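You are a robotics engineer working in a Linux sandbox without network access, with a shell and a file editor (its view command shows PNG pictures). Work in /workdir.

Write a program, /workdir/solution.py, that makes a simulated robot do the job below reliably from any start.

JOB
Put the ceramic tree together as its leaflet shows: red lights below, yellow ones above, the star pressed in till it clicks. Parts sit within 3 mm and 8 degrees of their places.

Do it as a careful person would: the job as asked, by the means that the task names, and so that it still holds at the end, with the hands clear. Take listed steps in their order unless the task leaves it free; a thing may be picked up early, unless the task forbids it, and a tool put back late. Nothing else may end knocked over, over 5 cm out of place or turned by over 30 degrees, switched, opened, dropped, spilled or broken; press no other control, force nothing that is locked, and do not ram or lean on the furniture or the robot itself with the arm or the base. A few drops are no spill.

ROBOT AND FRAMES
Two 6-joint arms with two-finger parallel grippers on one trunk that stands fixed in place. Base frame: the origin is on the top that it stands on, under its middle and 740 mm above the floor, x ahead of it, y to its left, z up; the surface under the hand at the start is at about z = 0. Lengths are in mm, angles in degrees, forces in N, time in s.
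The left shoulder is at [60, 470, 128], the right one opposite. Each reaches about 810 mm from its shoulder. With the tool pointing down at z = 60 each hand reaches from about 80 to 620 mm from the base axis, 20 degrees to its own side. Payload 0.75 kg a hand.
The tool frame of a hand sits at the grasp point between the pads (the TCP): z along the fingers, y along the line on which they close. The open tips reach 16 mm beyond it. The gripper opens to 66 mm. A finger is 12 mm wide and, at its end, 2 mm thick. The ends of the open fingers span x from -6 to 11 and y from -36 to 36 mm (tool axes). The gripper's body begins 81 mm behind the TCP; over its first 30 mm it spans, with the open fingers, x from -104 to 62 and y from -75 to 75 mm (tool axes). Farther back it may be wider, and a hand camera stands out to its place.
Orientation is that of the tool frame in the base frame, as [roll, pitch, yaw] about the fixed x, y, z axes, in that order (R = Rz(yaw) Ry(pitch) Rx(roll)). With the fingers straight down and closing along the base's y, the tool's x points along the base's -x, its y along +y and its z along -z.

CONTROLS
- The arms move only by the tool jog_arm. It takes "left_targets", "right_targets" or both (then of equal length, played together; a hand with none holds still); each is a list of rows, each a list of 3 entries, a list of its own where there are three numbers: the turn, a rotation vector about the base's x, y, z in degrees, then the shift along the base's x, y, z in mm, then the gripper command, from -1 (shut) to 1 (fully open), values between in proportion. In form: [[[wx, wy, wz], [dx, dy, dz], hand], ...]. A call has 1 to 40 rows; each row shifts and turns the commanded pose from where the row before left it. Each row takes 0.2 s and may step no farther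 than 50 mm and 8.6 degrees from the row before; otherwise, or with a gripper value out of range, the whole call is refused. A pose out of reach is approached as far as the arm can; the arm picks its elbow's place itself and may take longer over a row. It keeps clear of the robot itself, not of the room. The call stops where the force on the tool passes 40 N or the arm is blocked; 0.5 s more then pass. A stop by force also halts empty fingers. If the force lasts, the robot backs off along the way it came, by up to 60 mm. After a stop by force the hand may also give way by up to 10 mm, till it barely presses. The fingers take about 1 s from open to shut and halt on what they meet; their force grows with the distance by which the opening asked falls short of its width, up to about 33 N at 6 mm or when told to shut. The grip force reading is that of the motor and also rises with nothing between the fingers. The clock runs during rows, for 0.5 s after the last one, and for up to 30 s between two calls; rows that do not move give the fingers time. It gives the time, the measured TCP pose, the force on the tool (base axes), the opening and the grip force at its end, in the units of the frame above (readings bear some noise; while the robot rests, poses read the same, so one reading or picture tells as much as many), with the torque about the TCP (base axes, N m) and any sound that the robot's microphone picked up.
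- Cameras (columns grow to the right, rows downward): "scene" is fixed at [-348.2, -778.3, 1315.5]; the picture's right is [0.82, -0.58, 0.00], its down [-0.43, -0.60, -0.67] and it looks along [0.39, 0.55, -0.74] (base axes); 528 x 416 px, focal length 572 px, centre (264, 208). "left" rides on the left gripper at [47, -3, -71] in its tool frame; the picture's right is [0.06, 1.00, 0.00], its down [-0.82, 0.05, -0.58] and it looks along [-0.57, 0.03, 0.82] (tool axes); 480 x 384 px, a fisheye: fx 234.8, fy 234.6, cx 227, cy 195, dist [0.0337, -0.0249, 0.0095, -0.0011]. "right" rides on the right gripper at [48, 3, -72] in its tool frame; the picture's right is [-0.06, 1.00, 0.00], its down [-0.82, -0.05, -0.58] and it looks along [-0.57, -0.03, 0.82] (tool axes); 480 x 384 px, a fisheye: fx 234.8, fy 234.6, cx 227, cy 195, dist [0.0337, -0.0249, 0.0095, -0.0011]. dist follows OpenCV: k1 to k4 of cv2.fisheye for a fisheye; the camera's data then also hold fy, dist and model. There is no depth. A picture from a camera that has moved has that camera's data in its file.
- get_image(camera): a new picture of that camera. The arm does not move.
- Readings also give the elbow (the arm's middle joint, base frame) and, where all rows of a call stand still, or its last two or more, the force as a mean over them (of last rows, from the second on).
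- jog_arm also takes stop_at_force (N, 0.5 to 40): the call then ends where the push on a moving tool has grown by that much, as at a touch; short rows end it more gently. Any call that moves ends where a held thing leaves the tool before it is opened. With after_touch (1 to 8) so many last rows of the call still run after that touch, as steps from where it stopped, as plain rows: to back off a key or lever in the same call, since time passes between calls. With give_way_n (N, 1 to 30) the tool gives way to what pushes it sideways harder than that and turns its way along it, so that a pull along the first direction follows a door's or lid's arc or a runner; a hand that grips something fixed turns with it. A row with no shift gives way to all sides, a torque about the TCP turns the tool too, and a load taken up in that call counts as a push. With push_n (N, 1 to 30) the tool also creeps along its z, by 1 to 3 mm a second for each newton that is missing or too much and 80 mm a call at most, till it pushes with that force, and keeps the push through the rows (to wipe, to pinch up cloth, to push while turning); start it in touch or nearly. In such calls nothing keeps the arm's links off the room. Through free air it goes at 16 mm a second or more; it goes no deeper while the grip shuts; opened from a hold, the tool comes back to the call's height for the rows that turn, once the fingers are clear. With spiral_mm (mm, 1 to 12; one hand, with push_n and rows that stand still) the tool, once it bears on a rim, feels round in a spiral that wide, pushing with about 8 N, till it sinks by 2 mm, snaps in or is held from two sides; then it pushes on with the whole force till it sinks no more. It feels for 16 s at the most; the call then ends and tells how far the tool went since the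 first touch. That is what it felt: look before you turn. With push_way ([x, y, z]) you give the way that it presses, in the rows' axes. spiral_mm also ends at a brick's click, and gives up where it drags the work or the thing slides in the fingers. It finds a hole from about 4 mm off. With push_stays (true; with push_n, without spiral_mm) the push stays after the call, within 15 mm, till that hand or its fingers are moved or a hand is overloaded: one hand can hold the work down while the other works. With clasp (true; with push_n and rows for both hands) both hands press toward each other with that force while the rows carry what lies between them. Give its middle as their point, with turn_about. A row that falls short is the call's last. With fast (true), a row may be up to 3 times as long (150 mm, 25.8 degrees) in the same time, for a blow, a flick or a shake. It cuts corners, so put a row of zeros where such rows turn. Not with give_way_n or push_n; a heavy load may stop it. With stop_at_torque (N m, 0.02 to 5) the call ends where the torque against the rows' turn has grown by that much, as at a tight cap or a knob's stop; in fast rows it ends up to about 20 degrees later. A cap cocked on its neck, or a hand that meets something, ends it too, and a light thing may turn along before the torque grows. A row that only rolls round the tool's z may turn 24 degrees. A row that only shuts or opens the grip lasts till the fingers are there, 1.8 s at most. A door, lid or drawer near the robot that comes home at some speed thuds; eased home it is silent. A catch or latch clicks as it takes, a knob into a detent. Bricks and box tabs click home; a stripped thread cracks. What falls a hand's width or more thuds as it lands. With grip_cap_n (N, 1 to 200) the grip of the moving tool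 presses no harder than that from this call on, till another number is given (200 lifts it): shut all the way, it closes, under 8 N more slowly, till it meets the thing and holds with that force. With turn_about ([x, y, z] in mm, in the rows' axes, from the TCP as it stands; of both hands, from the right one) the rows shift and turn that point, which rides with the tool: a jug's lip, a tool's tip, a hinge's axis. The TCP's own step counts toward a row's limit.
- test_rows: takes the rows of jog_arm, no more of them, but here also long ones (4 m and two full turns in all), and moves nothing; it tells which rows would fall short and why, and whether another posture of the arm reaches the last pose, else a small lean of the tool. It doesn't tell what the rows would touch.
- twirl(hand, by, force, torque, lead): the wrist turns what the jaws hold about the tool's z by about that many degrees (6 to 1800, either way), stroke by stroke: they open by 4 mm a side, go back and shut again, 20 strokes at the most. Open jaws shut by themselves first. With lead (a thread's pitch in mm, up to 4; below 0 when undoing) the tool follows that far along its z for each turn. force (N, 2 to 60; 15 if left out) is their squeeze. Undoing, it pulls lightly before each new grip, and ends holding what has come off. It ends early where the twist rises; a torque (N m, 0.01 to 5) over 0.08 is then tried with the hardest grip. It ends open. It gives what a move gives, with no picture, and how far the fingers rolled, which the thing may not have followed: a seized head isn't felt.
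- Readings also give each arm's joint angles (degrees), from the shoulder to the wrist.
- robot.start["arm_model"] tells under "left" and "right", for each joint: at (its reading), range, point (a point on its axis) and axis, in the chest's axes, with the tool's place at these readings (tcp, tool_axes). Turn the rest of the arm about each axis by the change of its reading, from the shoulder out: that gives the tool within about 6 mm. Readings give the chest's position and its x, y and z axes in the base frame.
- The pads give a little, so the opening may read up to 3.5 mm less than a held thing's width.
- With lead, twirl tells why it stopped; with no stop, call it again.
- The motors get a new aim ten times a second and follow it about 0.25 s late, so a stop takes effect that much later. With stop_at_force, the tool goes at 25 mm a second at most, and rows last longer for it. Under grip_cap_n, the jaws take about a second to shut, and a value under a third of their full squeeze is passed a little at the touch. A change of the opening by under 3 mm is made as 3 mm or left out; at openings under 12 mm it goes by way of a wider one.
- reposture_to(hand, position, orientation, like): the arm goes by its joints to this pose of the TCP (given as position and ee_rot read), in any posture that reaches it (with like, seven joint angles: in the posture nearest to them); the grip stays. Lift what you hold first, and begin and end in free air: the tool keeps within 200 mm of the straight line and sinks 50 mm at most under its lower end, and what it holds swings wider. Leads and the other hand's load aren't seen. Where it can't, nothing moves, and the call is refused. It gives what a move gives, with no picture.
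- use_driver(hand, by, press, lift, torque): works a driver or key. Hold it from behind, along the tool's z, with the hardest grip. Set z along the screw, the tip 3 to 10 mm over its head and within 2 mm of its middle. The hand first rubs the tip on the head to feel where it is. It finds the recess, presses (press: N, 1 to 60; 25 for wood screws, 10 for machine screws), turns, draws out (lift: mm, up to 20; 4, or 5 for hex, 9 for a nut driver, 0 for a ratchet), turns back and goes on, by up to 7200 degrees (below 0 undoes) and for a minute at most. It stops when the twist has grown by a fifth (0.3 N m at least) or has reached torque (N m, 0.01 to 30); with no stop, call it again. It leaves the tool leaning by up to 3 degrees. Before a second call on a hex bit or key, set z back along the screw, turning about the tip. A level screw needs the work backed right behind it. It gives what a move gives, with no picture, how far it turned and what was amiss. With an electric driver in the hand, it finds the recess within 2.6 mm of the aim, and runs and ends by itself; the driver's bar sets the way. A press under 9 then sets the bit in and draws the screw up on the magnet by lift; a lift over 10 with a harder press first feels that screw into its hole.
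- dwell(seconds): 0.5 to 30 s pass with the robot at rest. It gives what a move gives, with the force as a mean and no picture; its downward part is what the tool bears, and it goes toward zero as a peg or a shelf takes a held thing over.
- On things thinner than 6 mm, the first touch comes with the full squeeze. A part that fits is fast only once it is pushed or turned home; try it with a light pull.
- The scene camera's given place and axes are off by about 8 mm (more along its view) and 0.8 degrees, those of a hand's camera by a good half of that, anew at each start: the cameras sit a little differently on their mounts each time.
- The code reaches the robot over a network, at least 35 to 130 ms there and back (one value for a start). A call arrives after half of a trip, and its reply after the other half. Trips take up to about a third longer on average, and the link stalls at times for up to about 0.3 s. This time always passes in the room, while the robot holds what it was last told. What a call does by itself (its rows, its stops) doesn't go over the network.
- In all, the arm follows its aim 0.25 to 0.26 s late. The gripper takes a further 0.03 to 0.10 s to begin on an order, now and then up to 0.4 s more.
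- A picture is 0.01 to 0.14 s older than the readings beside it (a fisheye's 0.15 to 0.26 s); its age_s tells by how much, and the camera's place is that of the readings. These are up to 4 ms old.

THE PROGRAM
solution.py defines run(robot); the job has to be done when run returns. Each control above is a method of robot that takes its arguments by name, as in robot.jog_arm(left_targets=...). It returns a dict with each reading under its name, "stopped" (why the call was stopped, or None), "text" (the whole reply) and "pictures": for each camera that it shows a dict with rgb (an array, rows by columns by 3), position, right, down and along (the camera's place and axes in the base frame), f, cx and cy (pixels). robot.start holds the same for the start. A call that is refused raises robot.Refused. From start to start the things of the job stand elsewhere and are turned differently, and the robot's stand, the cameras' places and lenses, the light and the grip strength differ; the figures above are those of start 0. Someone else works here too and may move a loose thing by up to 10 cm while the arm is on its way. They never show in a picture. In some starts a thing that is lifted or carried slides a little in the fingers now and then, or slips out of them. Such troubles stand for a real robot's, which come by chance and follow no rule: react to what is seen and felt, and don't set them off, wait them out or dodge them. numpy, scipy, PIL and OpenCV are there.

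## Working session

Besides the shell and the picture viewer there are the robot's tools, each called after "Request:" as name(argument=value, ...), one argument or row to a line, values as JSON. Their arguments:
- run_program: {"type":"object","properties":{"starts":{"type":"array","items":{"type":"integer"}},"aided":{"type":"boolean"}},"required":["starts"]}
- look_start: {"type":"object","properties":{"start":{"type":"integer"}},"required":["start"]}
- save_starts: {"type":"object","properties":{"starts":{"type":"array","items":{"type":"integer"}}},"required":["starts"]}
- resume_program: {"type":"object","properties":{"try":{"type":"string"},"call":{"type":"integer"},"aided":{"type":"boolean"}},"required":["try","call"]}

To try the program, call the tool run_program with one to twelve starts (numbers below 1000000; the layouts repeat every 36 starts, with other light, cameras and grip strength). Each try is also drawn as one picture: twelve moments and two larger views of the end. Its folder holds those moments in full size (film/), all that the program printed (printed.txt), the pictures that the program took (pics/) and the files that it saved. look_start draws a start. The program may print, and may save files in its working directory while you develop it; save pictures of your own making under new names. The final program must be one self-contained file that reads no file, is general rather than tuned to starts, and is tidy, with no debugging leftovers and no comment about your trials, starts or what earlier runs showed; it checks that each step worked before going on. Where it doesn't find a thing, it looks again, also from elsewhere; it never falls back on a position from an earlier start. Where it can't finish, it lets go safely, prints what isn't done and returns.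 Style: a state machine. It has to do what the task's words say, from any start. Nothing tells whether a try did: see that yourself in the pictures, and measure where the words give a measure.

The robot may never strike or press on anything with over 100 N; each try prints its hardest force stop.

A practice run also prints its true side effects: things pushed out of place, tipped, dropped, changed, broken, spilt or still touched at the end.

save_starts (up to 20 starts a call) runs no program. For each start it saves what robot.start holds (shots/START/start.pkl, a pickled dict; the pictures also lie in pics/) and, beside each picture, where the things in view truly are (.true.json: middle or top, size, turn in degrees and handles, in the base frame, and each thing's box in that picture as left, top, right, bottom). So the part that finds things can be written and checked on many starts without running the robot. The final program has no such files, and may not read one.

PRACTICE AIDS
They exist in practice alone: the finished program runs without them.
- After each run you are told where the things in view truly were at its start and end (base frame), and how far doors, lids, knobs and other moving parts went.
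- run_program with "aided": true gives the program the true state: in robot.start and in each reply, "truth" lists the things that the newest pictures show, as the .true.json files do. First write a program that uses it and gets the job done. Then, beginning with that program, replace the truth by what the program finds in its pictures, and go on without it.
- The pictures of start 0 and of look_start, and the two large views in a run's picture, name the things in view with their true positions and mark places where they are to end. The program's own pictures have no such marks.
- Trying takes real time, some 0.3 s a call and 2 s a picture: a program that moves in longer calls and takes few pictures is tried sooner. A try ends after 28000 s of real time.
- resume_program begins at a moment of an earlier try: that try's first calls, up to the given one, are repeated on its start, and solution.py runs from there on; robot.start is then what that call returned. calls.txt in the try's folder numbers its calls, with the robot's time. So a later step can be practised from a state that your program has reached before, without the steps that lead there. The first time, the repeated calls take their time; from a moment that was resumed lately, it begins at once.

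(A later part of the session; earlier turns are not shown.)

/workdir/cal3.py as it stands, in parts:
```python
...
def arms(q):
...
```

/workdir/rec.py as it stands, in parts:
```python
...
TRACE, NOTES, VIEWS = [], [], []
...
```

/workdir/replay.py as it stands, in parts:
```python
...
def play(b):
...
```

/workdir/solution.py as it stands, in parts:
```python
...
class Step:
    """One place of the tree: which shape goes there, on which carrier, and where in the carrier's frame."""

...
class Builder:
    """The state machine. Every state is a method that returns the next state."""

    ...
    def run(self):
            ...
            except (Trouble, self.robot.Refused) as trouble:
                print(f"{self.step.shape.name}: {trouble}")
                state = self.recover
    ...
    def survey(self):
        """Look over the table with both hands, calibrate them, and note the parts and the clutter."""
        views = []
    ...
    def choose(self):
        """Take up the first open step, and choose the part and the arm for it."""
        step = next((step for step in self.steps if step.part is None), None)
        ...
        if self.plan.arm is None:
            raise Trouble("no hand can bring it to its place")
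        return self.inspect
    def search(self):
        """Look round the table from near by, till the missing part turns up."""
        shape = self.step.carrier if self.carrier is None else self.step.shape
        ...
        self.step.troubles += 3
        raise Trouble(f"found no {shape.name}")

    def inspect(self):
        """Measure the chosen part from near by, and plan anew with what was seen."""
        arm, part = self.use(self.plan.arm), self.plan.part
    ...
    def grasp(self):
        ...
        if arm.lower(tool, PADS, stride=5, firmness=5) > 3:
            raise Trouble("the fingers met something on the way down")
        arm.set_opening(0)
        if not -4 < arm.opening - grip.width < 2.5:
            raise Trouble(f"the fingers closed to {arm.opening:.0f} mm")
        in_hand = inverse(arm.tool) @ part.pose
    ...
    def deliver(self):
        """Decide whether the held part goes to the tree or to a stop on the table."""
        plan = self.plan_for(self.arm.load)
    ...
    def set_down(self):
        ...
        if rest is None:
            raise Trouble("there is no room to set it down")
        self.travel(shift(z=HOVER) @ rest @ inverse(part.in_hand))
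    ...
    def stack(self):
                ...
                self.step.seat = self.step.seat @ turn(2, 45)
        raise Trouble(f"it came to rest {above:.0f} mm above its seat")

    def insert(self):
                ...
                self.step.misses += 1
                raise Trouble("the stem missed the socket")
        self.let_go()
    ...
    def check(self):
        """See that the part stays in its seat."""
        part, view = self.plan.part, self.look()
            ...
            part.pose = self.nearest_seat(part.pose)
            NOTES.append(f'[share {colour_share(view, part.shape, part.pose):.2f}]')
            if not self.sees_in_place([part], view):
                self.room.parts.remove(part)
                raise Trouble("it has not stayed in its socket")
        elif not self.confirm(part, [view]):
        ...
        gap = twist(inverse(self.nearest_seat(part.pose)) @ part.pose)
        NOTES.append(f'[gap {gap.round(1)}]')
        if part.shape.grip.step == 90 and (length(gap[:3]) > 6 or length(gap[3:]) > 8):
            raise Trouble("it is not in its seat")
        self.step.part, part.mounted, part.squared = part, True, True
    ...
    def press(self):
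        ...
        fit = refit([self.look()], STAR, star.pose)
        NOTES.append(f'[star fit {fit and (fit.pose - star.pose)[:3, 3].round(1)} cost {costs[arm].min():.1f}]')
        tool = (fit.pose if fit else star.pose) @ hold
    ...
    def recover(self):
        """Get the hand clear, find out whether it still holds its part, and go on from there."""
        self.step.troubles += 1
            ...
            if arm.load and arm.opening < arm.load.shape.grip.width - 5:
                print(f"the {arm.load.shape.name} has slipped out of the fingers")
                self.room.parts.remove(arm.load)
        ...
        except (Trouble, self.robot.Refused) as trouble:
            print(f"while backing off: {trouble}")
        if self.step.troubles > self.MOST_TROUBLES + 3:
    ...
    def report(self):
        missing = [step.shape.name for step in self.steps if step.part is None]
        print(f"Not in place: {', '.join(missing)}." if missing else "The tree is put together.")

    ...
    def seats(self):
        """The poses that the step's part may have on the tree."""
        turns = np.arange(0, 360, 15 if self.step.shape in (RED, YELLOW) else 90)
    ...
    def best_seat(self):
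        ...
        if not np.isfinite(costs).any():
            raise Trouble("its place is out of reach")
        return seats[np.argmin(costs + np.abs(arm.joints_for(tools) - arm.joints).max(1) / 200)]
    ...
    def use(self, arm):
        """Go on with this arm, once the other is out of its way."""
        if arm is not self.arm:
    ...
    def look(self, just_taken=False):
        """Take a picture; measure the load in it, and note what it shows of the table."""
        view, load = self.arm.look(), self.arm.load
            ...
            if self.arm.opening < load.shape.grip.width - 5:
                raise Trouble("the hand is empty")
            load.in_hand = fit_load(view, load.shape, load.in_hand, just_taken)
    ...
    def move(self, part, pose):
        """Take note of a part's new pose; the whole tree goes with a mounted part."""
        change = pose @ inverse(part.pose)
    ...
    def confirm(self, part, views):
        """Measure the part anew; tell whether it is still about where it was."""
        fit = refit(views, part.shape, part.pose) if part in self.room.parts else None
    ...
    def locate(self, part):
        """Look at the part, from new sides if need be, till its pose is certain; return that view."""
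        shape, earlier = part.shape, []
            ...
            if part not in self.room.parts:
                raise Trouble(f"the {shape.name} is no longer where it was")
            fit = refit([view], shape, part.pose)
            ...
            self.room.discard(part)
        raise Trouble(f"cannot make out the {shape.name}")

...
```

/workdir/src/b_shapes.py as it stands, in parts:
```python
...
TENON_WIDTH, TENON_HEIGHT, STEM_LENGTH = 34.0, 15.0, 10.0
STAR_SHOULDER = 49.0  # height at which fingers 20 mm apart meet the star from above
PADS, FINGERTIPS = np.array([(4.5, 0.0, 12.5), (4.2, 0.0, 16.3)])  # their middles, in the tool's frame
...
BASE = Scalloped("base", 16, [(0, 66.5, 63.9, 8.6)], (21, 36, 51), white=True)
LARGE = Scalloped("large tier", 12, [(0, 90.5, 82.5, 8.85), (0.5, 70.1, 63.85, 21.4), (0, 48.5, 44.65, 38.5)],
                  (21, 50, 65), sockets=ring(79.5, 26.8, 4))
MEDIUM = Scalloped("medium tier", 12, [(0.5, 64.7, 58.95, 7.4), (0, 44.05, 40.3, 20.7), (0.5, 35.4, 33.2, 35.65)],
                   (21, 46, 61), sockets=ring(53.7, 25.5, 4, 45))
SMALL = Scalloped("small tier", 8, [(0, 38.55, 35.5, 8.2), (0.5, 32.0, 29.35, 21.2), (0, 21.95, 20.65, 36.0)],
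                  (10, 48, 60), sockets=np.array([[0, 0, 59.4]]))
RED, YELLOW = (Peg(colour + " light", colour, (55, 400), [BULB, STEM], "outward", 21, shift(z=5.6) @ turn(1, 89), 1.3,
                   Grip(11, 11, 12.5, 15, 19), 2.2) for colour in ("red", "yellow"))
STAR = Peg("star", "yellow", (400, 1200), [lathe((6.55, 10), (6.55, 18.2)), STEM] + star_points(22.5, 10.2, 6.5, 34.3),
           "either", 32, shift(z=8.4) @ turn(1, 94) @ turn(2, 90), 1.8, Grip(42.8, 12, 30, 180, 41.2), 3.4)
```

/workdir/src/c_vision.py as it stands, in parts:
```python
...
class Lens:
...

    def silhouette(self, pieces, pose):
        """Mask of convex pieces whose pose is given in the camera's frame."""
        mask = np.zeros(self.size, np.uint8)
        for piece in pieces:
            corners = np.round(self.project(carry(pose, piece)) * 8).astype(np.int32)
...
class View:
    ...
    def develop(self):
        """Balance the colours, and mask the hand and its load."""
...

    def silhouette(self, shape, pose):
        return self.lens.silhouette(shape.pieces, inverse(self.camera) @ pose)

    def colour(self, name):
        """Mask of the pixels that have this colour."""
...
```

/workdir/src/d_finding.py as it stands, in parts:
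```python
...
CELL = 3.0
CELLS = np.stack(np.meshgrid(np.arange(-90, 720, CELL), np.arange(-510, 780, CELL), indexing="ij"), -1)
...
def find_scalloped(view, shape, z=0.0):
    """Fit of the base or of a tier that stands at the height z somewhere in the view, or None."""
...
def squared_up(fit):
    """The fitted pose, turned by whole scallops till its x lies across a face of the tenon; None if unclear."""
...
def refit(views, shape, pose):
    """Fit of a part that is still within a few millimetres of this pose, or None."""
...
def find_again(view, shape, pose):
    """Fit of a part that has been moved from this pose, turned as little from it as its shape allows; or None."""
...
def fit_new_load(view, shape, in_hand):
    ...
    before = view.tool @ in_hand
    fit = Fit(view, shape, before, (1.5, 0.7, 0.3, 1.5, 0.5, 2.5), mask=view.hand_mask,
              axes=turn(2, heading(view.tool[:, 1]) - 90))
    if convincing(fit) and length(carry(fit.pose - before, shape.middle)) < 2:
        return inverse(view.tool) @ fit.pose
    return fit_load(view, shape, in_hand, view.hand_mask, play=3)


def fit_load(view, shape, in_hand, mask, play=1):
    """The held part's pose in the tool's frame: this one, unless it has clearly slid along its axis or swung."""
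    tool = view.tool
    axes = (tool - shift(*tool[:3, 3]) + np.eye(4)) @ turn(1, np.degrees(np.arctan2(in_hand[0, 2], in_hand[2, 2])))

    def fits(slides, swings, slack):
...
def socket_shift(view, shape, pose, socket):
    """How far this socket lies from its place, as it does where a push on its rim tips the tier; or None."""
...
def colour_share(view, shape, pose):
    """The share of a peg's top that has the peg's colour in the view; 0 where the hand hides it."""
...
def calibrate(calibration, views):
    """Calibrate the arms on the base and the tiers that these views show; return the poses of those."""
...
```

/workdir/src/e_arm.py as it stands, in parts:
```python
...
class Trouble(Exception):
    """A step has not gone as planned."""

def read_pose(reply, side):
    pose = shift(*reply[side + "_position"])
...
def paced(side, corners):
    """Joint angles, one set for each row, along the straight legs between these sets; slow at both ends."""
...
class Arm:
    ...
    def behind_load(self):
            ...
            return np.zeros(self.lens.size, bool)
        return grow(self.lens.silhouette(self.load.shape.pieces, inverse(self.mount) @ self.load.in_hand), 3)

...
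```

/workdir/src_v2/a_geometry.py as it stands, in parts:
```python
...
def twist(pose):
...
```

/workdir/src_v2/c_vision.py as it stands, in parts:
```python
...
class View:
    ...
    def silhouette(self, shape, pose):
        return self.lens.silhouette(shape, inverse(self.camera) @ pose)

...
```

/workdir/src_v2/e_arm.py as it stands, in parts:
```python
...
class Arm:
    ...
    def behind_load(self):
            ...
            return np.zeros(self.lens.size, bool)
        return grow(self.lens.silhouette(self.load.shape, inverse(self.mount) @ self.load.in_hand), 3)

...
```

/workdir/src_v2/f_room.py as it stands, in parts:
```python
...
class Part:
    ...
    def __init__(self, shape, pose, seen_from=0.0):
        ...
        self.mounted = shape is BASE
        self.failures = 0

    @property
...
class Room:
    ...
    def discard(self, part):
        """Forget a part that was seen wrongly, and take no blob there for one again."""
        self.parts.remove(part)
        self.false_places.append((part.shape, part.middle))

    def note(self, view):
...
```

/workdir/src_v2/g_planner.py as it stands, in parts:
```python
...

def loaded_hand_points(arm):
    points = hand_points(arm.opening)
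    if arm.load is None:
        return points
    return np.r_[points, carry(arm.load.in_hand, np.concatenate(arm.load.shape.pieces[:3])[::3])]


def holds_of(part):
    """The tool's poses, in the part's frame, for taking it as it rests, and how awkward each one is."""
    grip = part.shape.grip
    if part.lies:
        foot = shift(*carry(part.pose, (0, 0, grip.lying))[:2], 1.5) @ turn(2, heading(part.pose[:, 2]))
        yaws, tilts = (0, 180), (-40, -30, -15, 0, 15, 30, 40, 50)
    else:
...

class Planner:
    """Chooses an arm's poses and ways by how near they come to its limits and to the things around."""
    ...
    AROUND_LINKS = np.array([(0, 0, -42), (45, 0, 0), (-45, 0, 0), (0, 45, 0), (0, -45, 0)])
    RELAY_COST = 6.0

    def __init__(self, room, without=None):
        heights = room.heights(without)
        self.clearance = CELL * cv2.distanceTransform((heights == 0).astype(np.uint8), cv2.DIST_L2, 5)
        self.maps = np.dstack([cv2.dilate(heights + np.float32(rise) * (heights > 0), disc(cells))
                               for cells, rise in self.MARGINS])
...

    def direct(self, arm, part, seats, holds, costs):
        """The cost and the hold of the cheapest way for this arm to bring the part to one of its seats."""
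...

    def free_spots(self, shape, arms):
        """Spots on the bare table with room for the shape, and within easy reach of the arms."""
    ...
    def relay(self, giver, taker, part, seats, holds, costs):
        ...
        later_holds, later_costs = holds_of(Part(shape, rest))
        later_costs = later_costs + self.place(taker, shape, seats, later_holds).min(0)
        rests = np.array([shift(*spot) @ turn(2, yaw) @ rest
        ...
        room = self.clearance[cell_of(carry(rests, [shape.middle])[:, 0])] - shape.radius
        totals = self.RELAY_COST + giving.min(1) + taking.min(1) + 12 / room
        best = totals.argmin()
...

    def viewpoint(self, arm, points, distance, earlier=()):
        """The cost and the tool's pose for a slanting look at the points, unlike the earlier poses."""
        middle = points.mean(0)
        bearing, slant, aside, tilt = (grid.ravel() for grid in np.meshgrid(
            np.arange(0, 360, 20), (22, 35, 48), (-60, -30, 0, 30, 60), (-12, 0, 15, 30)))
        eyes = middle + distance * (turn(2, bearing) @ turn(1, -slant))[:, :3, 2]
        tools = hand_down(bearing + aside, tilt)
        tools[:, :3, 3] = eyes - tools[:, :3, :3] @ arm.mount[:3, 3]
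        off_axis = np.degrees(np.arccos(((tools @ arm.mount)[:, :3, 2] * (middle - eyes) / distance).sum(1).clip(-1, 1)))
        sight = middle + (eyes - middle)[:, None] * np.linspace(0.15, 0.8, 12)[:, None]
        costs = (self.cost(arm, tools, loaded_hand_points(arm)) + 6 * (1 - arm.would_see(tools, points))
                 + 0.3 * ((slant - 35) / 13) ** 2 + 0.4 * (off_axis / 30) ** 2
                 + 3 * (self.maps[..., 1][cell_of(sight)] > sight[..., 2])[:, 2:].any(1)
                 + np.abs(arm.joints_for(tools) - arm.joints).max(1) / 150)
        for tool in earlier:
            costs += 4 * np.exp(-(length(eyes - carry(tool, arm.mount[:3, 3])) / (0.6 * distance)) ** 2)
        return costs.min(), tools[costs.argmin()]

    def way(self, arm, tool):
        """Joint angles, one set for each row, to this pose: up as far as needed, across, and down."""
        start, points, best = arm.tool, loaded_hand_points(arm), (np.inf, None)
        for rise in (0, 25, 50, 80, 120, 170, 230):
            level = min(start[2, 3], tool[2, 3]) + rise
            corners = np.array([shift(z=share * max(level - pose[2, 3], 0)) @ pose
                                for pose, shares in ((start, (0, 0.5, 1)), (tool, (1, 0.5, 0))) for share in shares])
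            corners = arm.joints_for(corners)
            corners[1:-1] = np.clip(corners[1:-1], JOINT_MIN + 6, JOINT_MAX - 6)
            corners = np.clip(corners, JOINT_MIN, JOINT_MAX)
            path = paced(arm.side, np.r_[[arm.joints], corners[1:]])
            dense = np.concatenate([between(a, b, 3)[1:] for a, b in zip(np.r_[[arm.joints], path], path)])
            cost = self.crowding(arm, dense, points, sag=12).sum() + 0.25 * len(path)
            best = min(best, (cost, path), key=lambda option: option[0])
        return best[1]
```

```bash
cd /workdir; cat > ed.py <<'E'
def sub(f,a,b,n=1):
    s=open('/workdir/src/'+f).read(); assert s.count(a)>=1,(f,a)
    if n==1: assert s.count(a)==1,(f,a,s.count(a))
    open('/workdir/src/'+f,'w').write(s.replace(a,b))
def span(f,a,b,new):
    s=open('/workdir/src/'+f).read(); i=s.index(a); j=s.index(b,i) if b else len(s); open('/workdir/src/'+f,'w').write(s[:i]+new+s[j:])
E
python3 - <<'E'
from ed import *
f='d_finding.py'
sub(f,'(1.5, 0.7, 0.3, 1.5, 0.5, 2.5), mask','(1.5, 0.7, 0.45, 1.5, 0.5, 2.5), mask')
sub(f,'shape.middle)) < 2:','shape.middle)) < 2.5:')
sub(f,'fit_load(view, shape, in_hand, view.hand_mask, play=3)','fit_load(view, shape, in_hand, play=4)')
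sub(f,'def fit_load(view, shape, in_hand, mask, play=1):','def fit_load(view, shape, in_hand, play=1):')
sub(f,'''    tool = view.tool
    axes = (tool - shift(*tool[:3, 3]) + np.eye(4)) @ turn(1, np.degrees(np.arctan2(in_hand[0, 2], in_hand[2, 2])))
''','''    tool, mask = view.tool, view.hand_mask
    axes = shift(*-tool[:3, 3]) @ tool @ turn(1, heading(in_hand[[2, 0], 2]))
''')
sub('b_shapes.py','15, 19), 2.2)','15, 19), 2.0)')
sub('b_shapes.py','41.2), 3.4)','41.2), 3.2)')
f='c_vision.py'
sub(f,'''    def silhouette(self, pieces, pose):
        """Mask of convex pieces whose pose is given in the camera's frame."""
        mask = np.zeros(self.size, np.uint8)
        for piece in pieces:''','''    def silhouette(self, shape, pose):
        """Mask of a shape whose pose is given in the camera's frame."""
        mask = np.zeros(self.size, np.uint8)
        for piece in shape.pieces:''')
sub(f,'self.lens.silhouette(shape.pieces, inverse','self.lens.silhouette(shape, inverse')
sub('e_arm.py','self.lens.silhouette(self.load.shape.pieces, inverse','self.lens.silhouette(self.load.shape, inverse')

f='g_planner.py'
span(f,'def loaded_hand_points','def holds_of','''def loaded_hand_points(arm):
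    points = hand_points(arm.opening)
    return points if arm.load is None else np.r_[points, carry(arm.load.in_hand, arm.load.shape.hull)]


def swaying(arm, tools):
    """A cost for each tool pose in which a held tier leans, since it may swing in the fingers then."""
    if arm.load is None or isinstance(arm.load.shape, Peg):
        return np.zeros(len(tools))
    return 12 * (1 - (tools @ arm.load.in_hand)[:, 2, 2])


''')
span(f,'    def direct','    def free_spots','''    def mounting(self, arm, shape, seats, holds):
        """As `place`, for seats on the tree; a peg's aim is the better the more steeply the camera looks down."""
        costs = self.place(arm, shape, seats, holds)
        if isinstance(shape, Peg):
            steepness = unit((holds @ arm.mount)[:, :3, 3])[:, 2]
            costs += np.where(steepness > 0.3, 5 * (1 - steepness) ** 2, np.inf)
        return costs

    def direct(self, arm, part, seats, holds, costs):
        """The cost and the hold of the cheapest way for this arm to bring the part to one of its seats."""
        totals = costs + self.mounting(arm, part.shape, seats, holds).min(0)
        return totals.min(), holds[totals.argmin()]

''')
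sub(f,'later_costs + self.place(taker, shape, seats, later_holds).min(0)','later_costs + self.mounting(taker, shape, seats, later_holds).min(0)')
sub(f,'''        self.clearance = CELL * cv2.distanceTransform((heights == 0).astype(np.uint8), cv2.DIST_L2, 5)
''','''        free, base = heights == 0, room.part(BASE)
        if base:
            free &= length(CELLS - base.pose[:2, 3]) > LARGE.radius + 20
        self.clearance = CELL * cv2.distanceTransform(free.astype(np.uint8), cv2.DIST_L2, 5)
''')
span(f,'    def viewpoint',None,'''    def viewpoint(self, arm, points, distance, earlier=()):
        """The tool's pose for a slanting look at the points, unlike the earlier poses."""
        middle = points.mean(0)
        bearing, slant, aside, tilt = (grid.ravel() for grid in np.meshgrid(
            np.arange(0, 360, 20), (22, 35, 48), (-60, -30, 0, 30, 60), (-12, 0, 15, 30)))
        eyes = middle + distance * (turn(2, bearing) @ turn(1, -slant))[:, :3, 2]
        tools = hand_down(bearing + aside, tilt)
        tools[:, :3, 3] = eyes - tools[:, :3, :3] @ arm.mount[:3, 3]
        off_axis = np.degrees(np.arccos(((tools @ arm.mount)[:, :3, 2] * (middle - eyes) / distance).sum(1).clip(-1, 1)))
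        sight = middle + (eyes - middle)[:, None] * np.linspace(0.15, 0.8, 12)[:, None]
        costs = (self.cost(arm, tools, loaded_hand_points(arm)) + swaying(arm, tools)
                 + 6 * (1 - arm.would_see(tools, points)) + 0.3 * ((slant - 35) / 13) ** 2 + 0.4 * (off_axis / 30) ** 2
                 + 3 * (self.maps[..., 1][cell_of(sight)] > sight[..., 2])[:, 2:].any(1)
                 + np.abs(arm.joints_for(tools) - arm.joints).max(1) / 150)
        for tool in earlier:
            costs += 4 * np.exp(-(length(eyes - carry(tool, arm.mount[:3, 3])) / (0.6 * distance)) ** 2)
        if costs.min() > self.WORST_COST / 2 and distance < 450:
            return self.viewpoint(arm, points, distance + 50, earlier)
        return tools[costs.argmin()]

    def way(self, arm, tool):
        """Joint angles, one set for each row, to this pose: up as far as needed, across, and down.

        Where each such way comes near to something, its upper corners are varied till one is clear.
        """
        start, points = arm.tool, loaded_hand_points(arm)

        def judged(corners):
            corners = np.clip(corners, JOINT_MIN, JOINT_MAX)
            corners[0], corners[1:-1] = arm.joints, np.clip(corners[1:-1], JOINT_MIN + 6, JOINT_MAX - 6)
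            path = paced(arm.side, corners)
            dense = between(np.r_[[arm.joints], path[:-1]], path, 3)[1:].reshape(-1, 6)
            risk = self.crowding(arm, dense, points, sag=12).sum() + 0.05 * swaying(arm, arm.tool_at(dense)).sum()
            return Way(risk + 0.25 * len(path), risk, corners, path)

        def arch(rise):
            level = min(start[2, 3], tool[2, 3]) + rise
            up, down = (arm.joints_for(np.array([shift(z=share * max(level - pose[2, 3], 0)) @ pose
                                                 for share in (0, 0.5, 1)])) for pose in (start, tool))
            return np.r_[up, [(up[-1] + down[-1]) / 2], down[::-1]]

        best = min((judged(arch(rise)) for rise in (0, 25, 50, 80, 120, 170, 230)), key=lambda way: way.cost)
        dice = np.random.default_rng(0)
        for trial in range(300):
            if best.risk < 6:
                break
            change = dice.normal(0, (8, 8, 10, 18, 15, 20)) * dice.uniform(0.2, 1.3)
            bump = np.maximum(1 - np.abs(np.arange(7) - 2 - trial % 3) / 2, 0)
            best = min(best, judged(best.corners + bump[:, None] * change), key=lambda way: way.cost)
        NOTES.extend([f'[risk {best.risk:.0f}]'] * int(best.risk > 12))
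        return best.path
''')
sub(f,'''    RELAY_COST = 6.0
''','''    RELAY_COST, WORST_COST = 6.0, 45.0
''')
sub(f,'''class Planner:''','''class Way(NamedTuple):
    cost: float
    risk: float
    corners: np.ndarray
    path: np.ndarray


class Planner:''')
E
cat > src/h_job.py <<'E'


# --------------------------------------------------------------------------------------- job

class Step:
    """One place of the tree: which shape goes there, on which carrier, and where in the carrier's frame."""

    def __init__(self, shape, carrier, socket=None):
        self.shape, self.carrier, self.socket = shape, carrier, socket
        self.seat = shift(z=carrier.platform) if socket is None else shift(*socket) @ shift(z=-STEM_LENGTH)
        self.part, self.troubles, self.misses = None, 0, 0
        self.tried = []  # the tool's poses from which the carrier could not be made out


def leaflet_steps():
    return [Step(LARGE, BASE), *(Step(RED, LARGE, socket) for socket in LARGE.sockets),
            Step(MEDIUM, LARGE), *(Step(YELLOW, MEDIUM, socket) for socket in MEDIUM.sockets),
            Step(SMALL, MEDIUM), Step(STAR, SMALL, SMALL.sockets[0])]


class Plan(NamedTuple):
    cost: float
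    arm: Arm
    part: Part
    hold: np.ndarray
    direct: bool


class Builder:
    """The state machine. Every state is a method that returns the next state."""

    PARKING = {"left": (300, 500, 310), "right": (300, -500, 310)}
    SURVEY = {"right": [(300, -120, 280, 135, 5), (280, -130, 290, 0, 8), (370, -130, 290, 0, 30), (300, -40, 270, 65, 22)],
              "left": [(280, 170, 290, 0, 8), (370, 170, 290, 0, 30), (310, 130, 280, -125, 10),
                       (340, 330, 280, -165, 0), (280, 470, 290, 0, 8), (370, 470, 290, 0, 30)]}
    RETRY_RANGES = (0.0, 1.6, -1.8, 0.0, 3.2, -3.6)
    MOST_TROUBLES = 14

    def __init__(self, robot):
        self.robot, self.calibration, self.room = robot, Calibration(), Room()
        self.arms = {side: Arm(robot, side, self.calibration) for side in SHOULDERS}
        self.steps = leaflet_steps()
        self.arm, self.step, self.plan, self.first_view = self.arms["left"], self.steps[0], None, None
        self.surveyed, self.reviewed, self.clicked = False, True, False

    def run(self):
        state = self.survey
        while state:
            try:
                state = state()
            except (Trouble, self.robot.Refused) as trouble:
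                print(f"{self.step.shape.name}: {trouble}")
                state = self.recover

    # ----- states

    def survey(self):
        """Look over the table with both hands, calibrate them, and note the parts and the clutter."""
        views = []
        for side, other in (("left", "right"), ("right", "left")):
            self.park(self.arms[other])
            self.arm, own = self.arms[side], []
            for x, y, z, yaw, tilt in self.SURVEY[side]:
                self.travel(shift(x, y, z) @ hand_down(yaw, tilt))
                own.append(self.arm.look())
            self.arm.adjust_camera(own)
            views += own
        for shape, pose in calibrate(self.calibration, views).items():
            self.room.parts.append(Part(shape, pose))
        for view in views:
            self.room.note(view)
        self.surveyed = True
        return self.choose

    def choose(self):
        """Take up the first open step, and choose the part and the arm for it."""
        step = next((step for step in self.steps if step.part is None), None)
        if step is None and not self.clicked:
            self.step = self.steps[-1]
            return self.press
        if not self.reviewed and (step is None or step.socket is None):
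            return self.review
        if step is None:
            return self.finish
        self.step = step
        if self.carrier is None or not self.room.loose(step.shape):
            return self.search
        if not self.carrier.squared:
            self.use(self.arms["left"])
            self.locate(self.carrier)
        plans = [plan for plan in map(self.plan_for, self.in_the_way()) if plan.arm]
        self.plan = min(plans or map(self.plan_for, self.room.loose(step.shape)), key=lambda plan: plan.cost)
        if self.plan.arm is None:
            self.room.parts.remove(self.plan.part)
            raise Trouble("no hand can bring it to its place")
        return self.inspect

    def search(self):
        """Look round the table from near by, till the missing part turns up."""
        shape = self.step.carrier if self.carrier is None else self.step.shape
        places = [np.array([x, y, 15.0]) for x in (130, 300, 470) for y in range(-220, 700, 170)]
        self.room.false_places.clear()
        self.step.troubles += 1
        while places and self.step.troubles <= self.MOST_TROUBLES:
            places.sort(key=lambda place: -length(place - self.arm.tool[:3, 3]))
            place = places.pop()
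            self.use(self.arms["left" if place[1] > -100 else "right"])
            self.travel(Planner(self.room).viewpoint(self.arm, place[None], 240 + 20 * (self.step.troubles % 5)))
            view = self.look()
            fit = find_scalloped(view, shape) if isinstance(shape, Scalloped) else None
            if fit:
                self.room.parts.append(Part(shape, upright(fit.pose, 0)))
            if fit or self.room.loose(shape):
                return self.choose
        self.step.troubles += 4
        raise Trouble(f"found no {shape.name}")

    def inspect(self):
        """Measure the chosen part from near by, and plan anew with what was seen."""
        arm, part = self.use(self.plan.arm), self.plan.part
        try:
            self.first_view = self.locate(part)
        except Gone:
            return self.choose
        self.plan = self.plan_for(part)
        return self.grasp if self.plan.arm is arm else self.choose

    def grasp(self):
        arm, part, grip = self.arm, self.plan.part, self.plan.part.shape.grip
        self.travel(shift(z=HOVER) @ part.pose @ self.plan.hold)
        if not self.confirm(part, [self.first_view, self.look()]):
            raise Trouble(f"the {part.shape.name} is not where it was")
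        tool = part.pose @ self.plan.hold
        arm.set_opening(grip.width + grip.spare)
        arm.approach(shift(z=28) @ tool, PADS, (5,), across=1.5)
        arm.approach(shift(z=4) @ tool, PADS, (8, 4), across=1.0)
        if arm.lower(tool, PADS, stride=5, firmness=5) > 3:
            raise Trouble("the fingers met something on the way down")
        arm.set_opening(0)
        if not -4 < arm.opening - grip.width < 2.5:
            raise Trouble(f"the fingers closed to {arm.opening:.0f} mm")
        in_hand = inverse(arm.tool) @ part.pose
        part.in_hand = shift(y=-carry(in_hand, part.shape.middle)[1]) @ in_hand
        arm.load = part
        arm.rise(HOVER)
        self.look(fit_new_load)
        return self.deliver

    def deliver(self):
        """Decide whether the held part goes to the tree or to a stop on the table."""
        if not self.plan_for(self.arm.load).direct:
            return self.set_down
        return self.stack if self.step.socket is None else self.insert

    def set_down(self):
        arm, part = self.arm, self.arm.load
        planner, held = Planner(self.room), (inverse(part.in_hand)[None], np.zeros(1))
        _, _, rest = min((planner.relay(arm, taker, part, self.seats_for(part), *held) for taker in self.arms.values()),
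                         key=lambda option: option[0])
        if rest is None:
            raise Trouble("there is no room to set it down")
        self.travel(shift(z=HOVER) @ rest @ inverse(part.in_hand))
        self.look()
        tool, foot = rest @ inverse(part.in_hand), part.in_hand[:3, 3]
        arm.approach(shift(z=5) @ tool, foot, (8, 4), across=2)
        arm.lower(shift(z=-8) @ tool, foot, stride=2, firmness=2.5)
        self.let_go()
        part.pose, part.seen_from = shift(z=rest[2, 3] - part.pose[2, 3]) @ part.pose, 0.0
        part.set_downs += 1
        if part.set_downs > 2:
            raise Trouble("it has been set down again")
        return self.choose

    def stack(self):
        """Lower the held tier on to its carrier's tenon; the small tier does not show which way it fits."""
        arm, part = self.arm, self.arm.load
        self.locate(self.carrier)
        for _ in range(1 if part.shape.square else 2):
            seat = self.best_seat()
            self.travel(shift(z=HOVER) @ seat @ inverse(part.in_hand))
            self.look()
            tool, foot = seat @ inverse(part.in_hand), part.in_hand[:3, 3]
            arm.approach(shift(z=TENON_HEIGHT + 3) @ tool, foot, (9, 5, 2), across=0.6)
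            above = arm.lower(shift(z=-6) @ tool, foot, stride=4, firmness=4) - 6
            if abs(above) < 3.5:
                self.let_go()
                return self.check
            arm.rise(HOVER - above)
            if not part.shape.square:
                part.in_hand = part.in_hand @ turn(2, 45)
        raise Trouble(f"it came to rest {above:.0f} mm above its seat")

    def insert(self):
        """Put the held peg's stem into its socket, and watch that the tier does not tip under it."""
        arm, part, carrier, step = self.arm, self.arm.load, self.carrier, self.step
        on_carrier = self.hover_over_socket()
        seat, socket = carrier.pose @ on_carrier, carry(carrier.pose, step.socket)
        sight = unit(socket - (seat @ inverse(part.in_hand) @ arm.mount)[:3, 3])
        range_error = part.shape.range_error + arm.range_error
        seat = shift(*-sight * (range_error + self.RETRY_RANGES[step.misses % len(self.RETRY_RANGES)])) @ seat
        tool, tip = seat @ inverse(part.in_hand), part.in_hand[:3, 3]
        arm.approach(shift(z=STEM_LENGTH + 2.5) @ tool, tip, (8, 5.5, 3, 1.3), across=0.45)
        for depth in (4, 7.5):
            arm.lower(shift(z=STEM_LENGTH - depth) @ tool, tip, stride=8, firmness=3)
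            moved = socket_shift(self.look(fit_load if part.shape is STAR else None), carrier.shape, carrier.pose, step.socket)
            held = arm.tool @ part.in_hand
            NOTES.append(f'[in {STEM_LENGTH - (held - seat)[2, 3]:.1f} moved {moved if moved is None else moved.round(1)}]')
            if moved is None or -moved[2] > 0.45 * depth or (held - seat)[2, 3] - moved[2] > STEM_LENGTH - 0.5 * depth:
                step.misses += 1
                arm.ease_up(depth + 4)
                raise Trouble("the stem missed the socket")
            if lean(inverse(seat) @ held) > 6:
                raise Trouble("it has swung in the fingers")
        NOTES.append(f'[slope {length(sight[:2]) / -sight[2]:.1f} range {range_error:.1f} seen {(socket + moved - held[:3, 3])[:2] @ sight[:2] / (sight[:2] @ sight[:2]):.1f}]')
        arm.range_error += 0.6 * (socket + moved - held[:3, 3] - range_error * sight)[:2] @ sight[:2]
        self.let_go()
        return self.check

    def check(self):
        """See that the part stays in its seat."""
        part, view = self.plan.part, self.look()
        if isinstance(part.shape, Peg):
            part.pose, self.reviewed = self.nearest_seat(part.pose), False
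            NOTES.append(f'[share {colour_share(view, part.shape, part.pose):.2f}]')
            if self.missing([part], view):
                self.room.parts.remove(part)
                raise Trouble("it has not stayed in its socket")
        else:
            if not self.confirm(part, [view]):
                self.locate(part)
            gap = twist(inverse(self.nearest_seat(part.pose)) @ part.pose)
            NOTES.append(f'[gap {gap.round(1)}]')
            if length(gap[:3]) > 6 or length(gap[3:]) > 8:
                raise Trouble("it is not in its seat")
        self.step.part, part.mounted, part.squared = part, True, True
        return self.choose

    def press(self):
        """Press the star home, with a fingertip on each side of its top, till it clicks."""
        star, planner = self.step.part, Planner(self.room, without=self.step.part)
        tilts = np.tile((0, 12, 25), 2)
        holds = shift(z=STAR_SHOULDER) @ hand_down(np.repeat((90, 270), 3), tilts) @ shift(*-FINGERTIPS)
        costs = {arm: planner.cost(arm, star.pose @ holds, hand_points(20)) + (tilts / 15) ** 2 + (arm is not self.arm)
                 + strain(arm.joints_for(shift(z=25) @ star.pose @ holds)) for arm in self.arms.values()}
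        arm = self.use(min(costs, key=lambda arm: costs[arm].min()))
        hold, self.reviewed = holds[costs[arm].argmin()], False
        if self.missing([star], self.locate(self.carrier)):
            return self.review
        self.travel(shift(z=35) @ star.pose @ hold)
        fit = refit([self.look()], STAR, star.pose)
        NOTES.append(f'[star fit {fit and (fit.pose - star.pose)[:3, 3].round(1)} cost {costs[arm].min():.1f}]')
        tool, clicks = (fit.pose if fit else star.pose) @ hold, arm.clicks
        arm.set_opening(20)
        try:
            arm.approach(shift(z=18) @ tool, FINGERTIPS, (5,), across=1.2)
            arm.approach(shift(z=4) @ tool, FINGERTIPS, (5, 2), across=0.8)
            for depth in np.arange(-2, 13, 1.5):
                if arm.clicks == clicks:
                    arm.step_to(carry(tool, FINGERTIPS) - (0, 0, depth), FINGERTIPS, trust=0)
                    NOTES.append(f'{depth}:{(carry(arm.tool, FINGERTIPS) - carry(tool, FINGERTIPS))[2]:.1f}/{self.robot.log[-1][2][arm.side + "_wrist_force"][2]:.0f}')
        finally:
            self.clicked = arm.clicks > clicks
        if not self.clicked:
            raise Trouble("it has not clicked")
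        arm.rise(40)
        arm.set_opening(Arm.FULL_OPENING)
        return self.choose

    def review(self):
        """Look the tree over, and take up again any step whose peg is gone."""
        done = [step for step in self.steps if step.part]
        self.use(self.arms["left"])
        view = self.locate([step.part for step in done if step.socket is None][-1])
        missing = self.missing([step.part for step in done if step.socket is not None], view)
        for step in done:
            if step.part in missing:
                print(f"a {step.shape.name} is missing from the tree")
                self.room.parts.remove(step.part)
                step.part, step.troubles = None, step.troubles + 3
                self.clicked &= step.shape is not STAR
        self.reviewed = True
        return self.choose

    def recover(self):
        """Get the hand clear, find out whether it still holds its part, and go on from there."""
        self.step.troubles += 1
        arm, part = self.arm, self.plan and self.plan.part
        if part:
            part.failures += 1
        try:
            if arm.load and arm.opening < arm.load.shape.grip.width - 5:
                print(f"the {arm.load.shape.name} has slipped out of the fingers")
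                self.room.parts.remove(arm.load)
                arm.load = None
            if arm.load is None and arm.grip == -1:
                arm.set_opening(arm.opening + 10)
            arm.rise(np.clip(300 - arm.tool[2, 3], 0, 30))
            if arm.load is None:
                arm.set_opening(Arm.FULL_OPENING)
        except (Trouble, self.robot.Refused) as trouble:
            print(f"while backing off: {trouble}")
        if self.step.troubles > self.MOST_TROUBLES:
            return self.give_up
        if not self.surveyed:
            return self.survey
        return self.deliver if arm.load else self.choose

    def give_up(self):
        """Leave a held part on the table, or else on whatever is under the hand."""
        arm = self.arm
        for way_out in (self.set_down, self.lower_load):
            try:
                if arm.load:
                    way_out()
            except (Trouble, self.robot.Refused) as trouble:
                print(f"while letting go: {trouble}")
        return self.finish

    def finish(self):
        try:
            self.arm.set_opening(Arm.FULL_OPENING)
            self.arm.load = None
            self.park(self.arm)
        except (Trouble, self.robot.Refused) as trouble:
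            print(f"while clearing the hand: {trouble}")
        undone = [f"{step.shape.name} not in place" for step in self.steps if step.part is None]
        if not self.clicked:
            undone.append("star not pressed in")
        print(f"Not done: {', '.join(undone)}." if undone else "The tree is put together.")

    # ----- planning

    @property
    def carrier(self):
        return self.room.part(self.step.carrier)

    def in_the_way(self):
        """The loose parts that would be caught under the large tier, while that is not yet on the base."""
        if self.step.shape is not LARGE:
            return []
        return [part for part in self.room.parts if part.shape not in (BASE, LARGE) and part.failures < 4 and length(
            (carry(part.pose, part.shape.hull) - self.carrier.pose[:3, 3])[:, :2]).min() < LARGE.radius + 8]

    def seats(self):
        """The poses that the step's part may have on the tree."""
        turns = np.arange(0, 360, 15 if self.step.shape in (RED, YELLOW) else 90)
        return self.carrier.pose @ self.step.seat @ turn(2, turns)

    def seats_for(self, part):
        """The step's seats; for a part whose turn has not come, poses above them."""
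        return self.seats() if part.shape is self.step.shape else shift(z=120) @ self.seats()

    def nearest_seat(self, pose):
        return min(self.seats(), key=lambda seat: abs(wrap(heading(seat[:, 0]) - heading(pose[:, 0]))))

    def best_seat(self):
        arm, seats, hold = self.arm, self.seats(), inverse(self.arm.load.in_hand)
        costs = Planner(self.room).mounting(arm, arm.load.shape, seats, hold[None])[:, 0]
        if costs.min() > Planner.WORST_COST:
            raise Trouble("its place is out of reach")
        for tool in self.step.tried:
            costs += 3 * np.exp(-(length(twist(inverse(tool) @ seats @ hold)[:, 3:]) / 40) ** 2)
        return seats[np.argmin(costs + np.abs(arm.joints_for(seats @ hold) - arm.joints).max(1) / 200)]

    def plan_for(self, part):
        """The cheapest way to bring the part to the tree or, if its turn has not come, out of the way."""
        planner, seats = Planner(self.room, without=part), self.seats_for(part)
        if part.in_hand is None:
            picks = {arm: planner.pick(arm, part) for arm in self.arms.values()}
            picks = {arm: pick for arm, pick in picks.items() if len(pick[0])}
        else:
            picks = {self.arm: (inverse(part.in_hand)[None], np.zeros(1))}
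        plans = [Plan(planner.WORST_COST, None, part, None, False)]
        for arm, pick in picks.items() if part.shape is self.step.shape else ():
            cost, hold = planner.direct(arm, part, seats, *pick)
            plans.append(Plan(cost, arm, part, hold, True))
        relay_cost = planner.RELAY_COST * (1 + part.set_downs)
        if min(plan.cost for plan in plans) > relay_cost + 1:
            for arm, pick in picks.items():
                for taker in self.arms.values():
                    cost, hold, _ = planner.relay(arm, taker, part, seats, *pick)
                    plans.append(Plan(cost + relay_cost, arm, part, hold, False))
        plan = min(plans, key=lambda plan: plan.cost)
        return plan._replace(cost=plan.cost + part.failures if plan.arm else np.inf)

    # ----- moving

    def use(self, arm):
        """Go on with this arm, once the other is out of its way."""
        if arm is not self.arm:
            self.park(self.arm)
        self.arm = arm
        return arm

    def park(self, arm):
        self.arm = arm
        self.travel(shift(*self.PARKING[arm.side]) @ hand_down(0, 8))

    def travel(self, tool):
        self.arm.follow(Planner(self.room).way(self.arm, tool))

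    def hover_over_socket(self):
        """Bring the held peg close over its socket and measure the tier there; return the seat on that tier."""
        arm, part, carrier = self.arm, self.arm.load, self.carrier
        seat = self.best_seat()
        on_carrier = inverse(carrier.pose) @ seat
        self.travel(shift(z=STEM_LENGTH + HOVER) @ seat @ inverse(part.in_hand))
        if not self.confirm(carrier, [self.look()]):
            self.locate(carrier)
            self.travel(shift(z=STEM_LENGTH + HOVER) @ carrier.pose @ on_carrier @ inverse(part.in_hand))
        tool = carrier.pose @ on_carrier @ inverse(part.in_hand)
        arm.approach(shift(z=STEM_LENGTH + 14) @ tool, part.in_hand[:3, 3], (4,), across=1.5)
        if not self.confirm(carrier, [self.look()]):
            self.step.tried.append(tool)
            raise Trouble(f"cannot make out the {carrier.shape.name} under it")
        return on_carrier

    def lower_load(self):
        part = self.arm.load
        table = carry(self.arm.tool @ part.in_hand, part.shape.hull)[:, 2].min()
        self.arm.lower(shift(z=-table - 5) @ self.arm.tool, PADS, stride=6, firmness=3)
        self.let_go()

    def let_go(self):
        arm, part = self.arm, self.arm.load
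        part.pose, part.in_hand, arm.load = arm.tool @ part.in_hand, None, None
        arm.set_opening(part.shape.grip.width + part.shape.grip.spare)
        arm.rise(HOVER)
        arm.set_opening(Arm.FULL_OPENING)

    # ----- looking

    def look(self, measure_load=fit_load):
        """Take a picture; measure the load in it, and note what it shows of the table."""
        view, load = self.arm.look(), self.arm.load
        if load and self.arm.opening < load.shape.grip.width - 5:
            raise Trouble("the hand is empty")
        if load and measure_load:
            load.in_hand = measure_load(view, load.shape, load.in_hand)
            view.develop()
        self.room.note(view)
        return view

    def move(self, part, pose):
        """Take note of a part's new pose; the whole tree goes with a mounted part."""
        change = pose @ inverse(part.pose)
        for other in self.room.parts:
            if other is part or part.mounted and other.mounted:
                other.pose = change @ other.pose
        part.seen_from = 0.0

    def confirm(self, part, views):
        """Measure the part anew; tell whether it is still about where it was."""
        fit = refit(views, part.shape, part.pose) if part in self.room.parts else None
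        if fit:
            self.move(part, fit.pose)
        return fit is not None

    def locate(self, part):
        """Look at the part, from new sides if need be, till its pose is certain; return that view."""
        shape, earlier = part.shape, []
        while len(earlier) < 5 and part in self.room.parts:
            points = carry(part.pose, np.concatenate(shape.pieces[:2])[::4])
            distance = (150 + shape.radius) * (1 + 0.15 * len(earlier))
            earlier.append(Planner(self.room).viewpoint(self.arm, points, distance, earlier))
            self.travel(earlier[-1])
            view = self.look()
            fit = refit([view], shape, part.pose)
            if fit is None:
                fit = find_again(view, shape, part.pose)
                part.squared &= fit is None or (part.mounted and shape is not BASE)
            if fit and part in self.room.parts:
                square = fit.pose if part.squared or isinstance(shape, Peg) else squared_up(fit)
                self.move(part, fit.pose if square is None else square)
                if square is not None:
                    part.squared = True
                    return view
        if part.mounted:
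            raise Trouble(f"cannot make out the {shape.name}")
        self.room.discard(part)
        raise Gone(f"the {shape.name} is no longer where it was")

    def missing(self, pegs, view):
        """The pegs that show in their sockets neither in this view nor in three more, each from another side."""
        missing, earlier = [], []
        while True:
            unseen = [peg for peg in pegs if colour_share(view, peg.shape, peg.pose) < 0.5]
            earlier = earlier if unseen[:1] == pegs[:1] else []
            if len(earlier) == 3:
                missing.append(unseen.pop(0))
                earlier = []
            pegs = unseen
            if not pegs:
                return missing
            points = carry(pegs[0].pose, pegs[0].shape.pieces[0][::8])
            earlier.append(Planner(self.room).viewpoint(self.arm, points, 190, earlier))
            self.travel(earlier[-1])
            view = self.look()


def run(robot):
    Builder(robot).run()
E
python3 - <<'E'
from ed import *
sub('e_arm.py','''def read_pose(''','''class Gone(Trouble):
    """A loose part is not to be found at its place."""


def read_pose(''')
sub('f_room.py','''        self.failures = 0
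''','''        self.failures, self.set_downs = 0, 0
''')
sub('f_room.py','''        self.parts.remove(part)
        self.false_places.append((part.shape, part.middle))
''','''        if part in self.parts:
            self.parts.remove(part)
            self.false_places.append((part.shape, part.middle))
''')
sub('g_planner.py','totals = self.RELAY_COST + giving.min(1)','totals = giving.min(1)')
E
sed -i "s/STATES = '.*'/STATES = 'survey choose search inspect grasp deliver set_down stack insert press check recover finish review give_up'/" rec.py; echo "NOTES=[]" >> dev.py; ./mk.sh; cat r7.py
```

```text
from r3 import *
run,call=sys.argv[1],int(sys.argv[2])
ns,b,rob=load(run); globals().update({k:v for k,v in ns.items() if k[0]!='_' and k not in('run',)}); rob.stop=call+1
for arm in b.arms.values():
    def mk(arm,of=arm.follow):
        def follow(path):
            if rob.i==call-1:
                P=Planner(b.room); pts=loaded_hand_points(arm)
                for q in np.r_[[arm.joints],path]:
                    T=arm.tool_at(q); W=carry(T,pts); gap=W[:,2]-P.maps[...,0][cell_of(W)]; k=gap.argmin()
                    print(T[:3,3].round(),'tilt',round(180-lean(T)),'q',q.round(),'min gap',gap[k].round(),'at',W[k].round(),'pt',pts[k].round())
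            return of(path)
        arm.follow=follow
    mk(arm)
with contextlib.redirect_stdout(sys.stdout): play(b)
for i in range(call-2,call+1):
    n,k,r=rob.log[i]; print(i+1,n,[l for l in r['text'].split('\n') if not l.startswith(('left','right','chest'))],r.get(b.arm.side+'_wrist_force'))
    if n=='get_image': print([(t['name'][:9],t['centre'],t['tilt']) for t in r['truth'] if 'tier' in t['name'] or 'base' in t['name']])
```

```bash
cd /workdir; export OMP_NUM_THREADS=1 OPENBLAS_NUM_THREADS=1; python3 - <<'E'
from ed import *
f='h_job.py'
sub(f,'''        if step is None and not self.clicked:
            self.step = self.steps[-1]
            return self.press
''','''        if self.step.troubles > self.MOST_TROUBLES:
            return self.finish
        if step is None and not self.clicked:
            self.step = self.steps[-1]
            return self.press
''')
sub(f,'''            self.room.parts.remove(self.plan.part)
            raise''','''            self.use(self.arms["left" if self.plan.part.middle[1] > -100 else "right"])
            self.locate(self.plan.part)
            raise''')
sub(f,'''self.locate(self.carrier)):
            return self.review''','''self.locate(self.carrier)):
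            self.step.troubles += 1
            return self.review''')
f='g_planner.py'
sub(f,'''        costs = (self.cost(arm, tools, loaded_hand_points(arm)) + swaying(arm, tools)
                 + 6 * (1 - arm.would_see(tools, points)) + 0.3''','''        hidden = 1 - arm.would_see(tools, points)
        costs = (self.cost(arm, tools, loaded_hand_points(arm)) + swaying(arm, tools)
                 + 6 * hidden + 10 * (hidden > 0.6) + 0.3''')
sub(f,'costs.min() > self.WORST_COST / 2 and','costs.min() > 14 and')
E
./tr.sh 019_start5 200 260 | cut -c1-150; cat > p3.py <<'E'
from replay import *
import time,io,contextlib
run,a,c=sys.argv[1],int(sys.argv[2]),int(sys.argv[3])
new={'NOTES':[]}; exec(''.join(open(f).read() for f in sorted(glob.glob('src/[a-h]_*.py'))),new)
ns,b,rob=load(run); rob.stop=c
for k in 'BASE LARGE MEDIUM SMALL RED YELLOW STAR'.split(): ns[k].hull=new[k].hull
new['Peg']=ns['Peg']; new['BASE']=ns['BASE']
old=b.travel
def travel(tool):
    if rob.i>=a:
        arm=b.arm; P=new['Planner'](b.room); t=time.time(); p=P.way(arm,tool); t=time.time()-t; p0=ns['Planner'](b.room).way(arm,tool); pts=new['loaded_hand_points'](arm); out=[]
        for q in (p0,p):
            W=new['carry'](arm.tool_at(q),pts); gap=(W[...,2]-P.maps[...,0][new['cell_of'](W)]+1000*(P.maps[...,0][new['cell_of'](W)]==0)).min()
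            out.append(f"n{len(q)} gap {gap:.0f} risk {P.crowding(arm,q,pts,12).sum():.0f} lean {max(new['lean'](T@arm.load.in_hand) for T in arm.tool_at(q)) if arm.load else 0:.0f}")
        print(rob.i,arm.side,arm.load and arm.load.shape.name,tool[:3,3].round(),out,f'{t:.1f}s',file=sys.stderr)
    old(tool)
b.travel=travel
with contextlib.redirect_stdout(io.StringIO()): play(b)
E
python3 p3.py 019_start5 30 240
```

```text
 205 insert red right cost 10.1 at [251. 49. 127.] [hole [-0.1 -1.3] 0.94] [above 6.5 sunk 0.5] [above 1.8 sunk 1.0]
 206 check red right cost 10.1 at [251. 49. 127.] [share 0.91] 
 208 inspect medium right cost 0.6 at [ 289. -233. 97.] 
 220 grasp medium right cost 0.6 at [ 330. -153. 107.] 
 229 stack medium right cost 0.6 at [233. 123. 195.] 
 230 recover medium right cost 0.6 at [233. 125. 228.] 
 247 stack medium right cost 0.6 at [239. 123. 179.] 
 248 recover medium right cost 0.6 at [237. 123. 178.] 30 left None [266. 375. 114.] ['n36 gap 47 risk 0 lean 0', 'n36 gap 47 risk 0 lean 0'] 0.0s
42 left large tier [194.  78. 143.] ['n27 gap -6 risk 150 lean 30', 'n26 gap -6 risk 150 lean 30'] 0.6s
44 left large tier [240. 130. 150.] ['n13 gap 29 risk 1 lean 30', 'n13 gap 29 risk 1 lean 30'] 0.0s
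61 left None [182. -17.  71.] ['n15 gap 36 risk 0 lean 0', 'n15 gap 36 risk 0 lean 0'] 0.0s
63 left None [223.  -8.  73.] ['n43 gap 46 risk 1 lean 0', 'n43 gap 46 risk 1 lean 0'] 0.0s
76 left red light [311. 143. 135.] ['n28 gap 50 risk 0 lean 0', 'n28 gap 50 risk 0 lean 0'] 0.0s
97 left None [352.  73.  85.] ['n17 gap 46 risk 1 lean 0', 'n17 gap 46 risk 1 lean 0'] 0.0s
99 left None [375.  65.  73.] ['n41 gap 55 risk 1 lean 0', 'n41 gap 55 risk 1 lean 0'] 0.0s
112 left red light [223. 213. 134.] ['n21 gap 50 risk 1 lean 1', 'n21 gap 50 risk 1 lean 1'] 0.0s
130 left None [72. 93. 59.] ['n23 gap 37 risk 4 lean 0', 'n25 gap 42 risk 1 lean 0'] 0.0s
132 left None [104. 104.  73.] ['n95 gap -644 risk 395 lean 0', 'n105 gap 67 risk 2 lean 0'] 0.0s
146 left red light [152. 116. 135.] ['n13 gap 50 risk 4 lean 4', 'n24 gap 50 risk 1 lean 11'] 0.0s
165 left None [300. 500. 310.] ['n52 gap 52 risk 1 lean 0', 'n52 gap 52 risk 1 lean 0'] 0.0s
167 right None [122. -79.  71.] ['n35 gap 36 risk 0 lean 0', 'n35 gap 36 risk 0 lean 0'] 0.0s
169 right None [150. -15.  74.] ['n41 gap 44 risk 1 lean 0', 'n41 gap 44 risk 1 lean 0'] 0.0s
172 right None [ 84. -44.  76.] ['n87 gap -569 risk 70 lean 0', 'n85 gap 37 risk 2 lean 0'] 0.1s
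186 right red light [250.  49. 137.] ['n14 gap 12 risk 12 lean 1', 'n14 gap 12 risk 12 lean 1'] 0.4s
206 right None [ 290. -233.   94.] ['n18 gap 34 risk 1 lean 0', 'n18 gap 34 risk 1 lean 0'] 0.0s
208 right None [ 328. -151.  112.] ['n31 gap 48 risk 0 lean 0', 'n31 gap 48 risk 0 lean 0'] 0.0s
220 right medium tier [199.  23. 152.] ['n26 gap -6 risk 135 lean 46', 'n25 gap -6 risk 128 lean 42'] 0.5s
222 right medium tier [238. 128. 197.] ['n27 gap -18 risk 398 lean 45', 'n31 gap 19 risk 2 lean 43'] 0.6s
230 right medium tier [123. 111. 176.] ['n8 gap 24 risk 2 lean 15', 'n8 gap 24 risk 2 lean 15'] 0.0s
232 right medium tier [331. -34. 164.] ['n42 gap -8 risk 54 lean 39', 'n23 gap 39 risk 0 lean 15'] 0.0s
235 right medium tier [342. -41. 163.] ['n28 gap 60 risk 0 lean 42', 'n25 gap 36 risk 0 lean 42'] 0.0s
237 right medium tier [239. 127. 199.] ['n17 gap 2 risk 86 lean 42', 'n22 gap 37 risk 0 lean 42'] 0.0s
```

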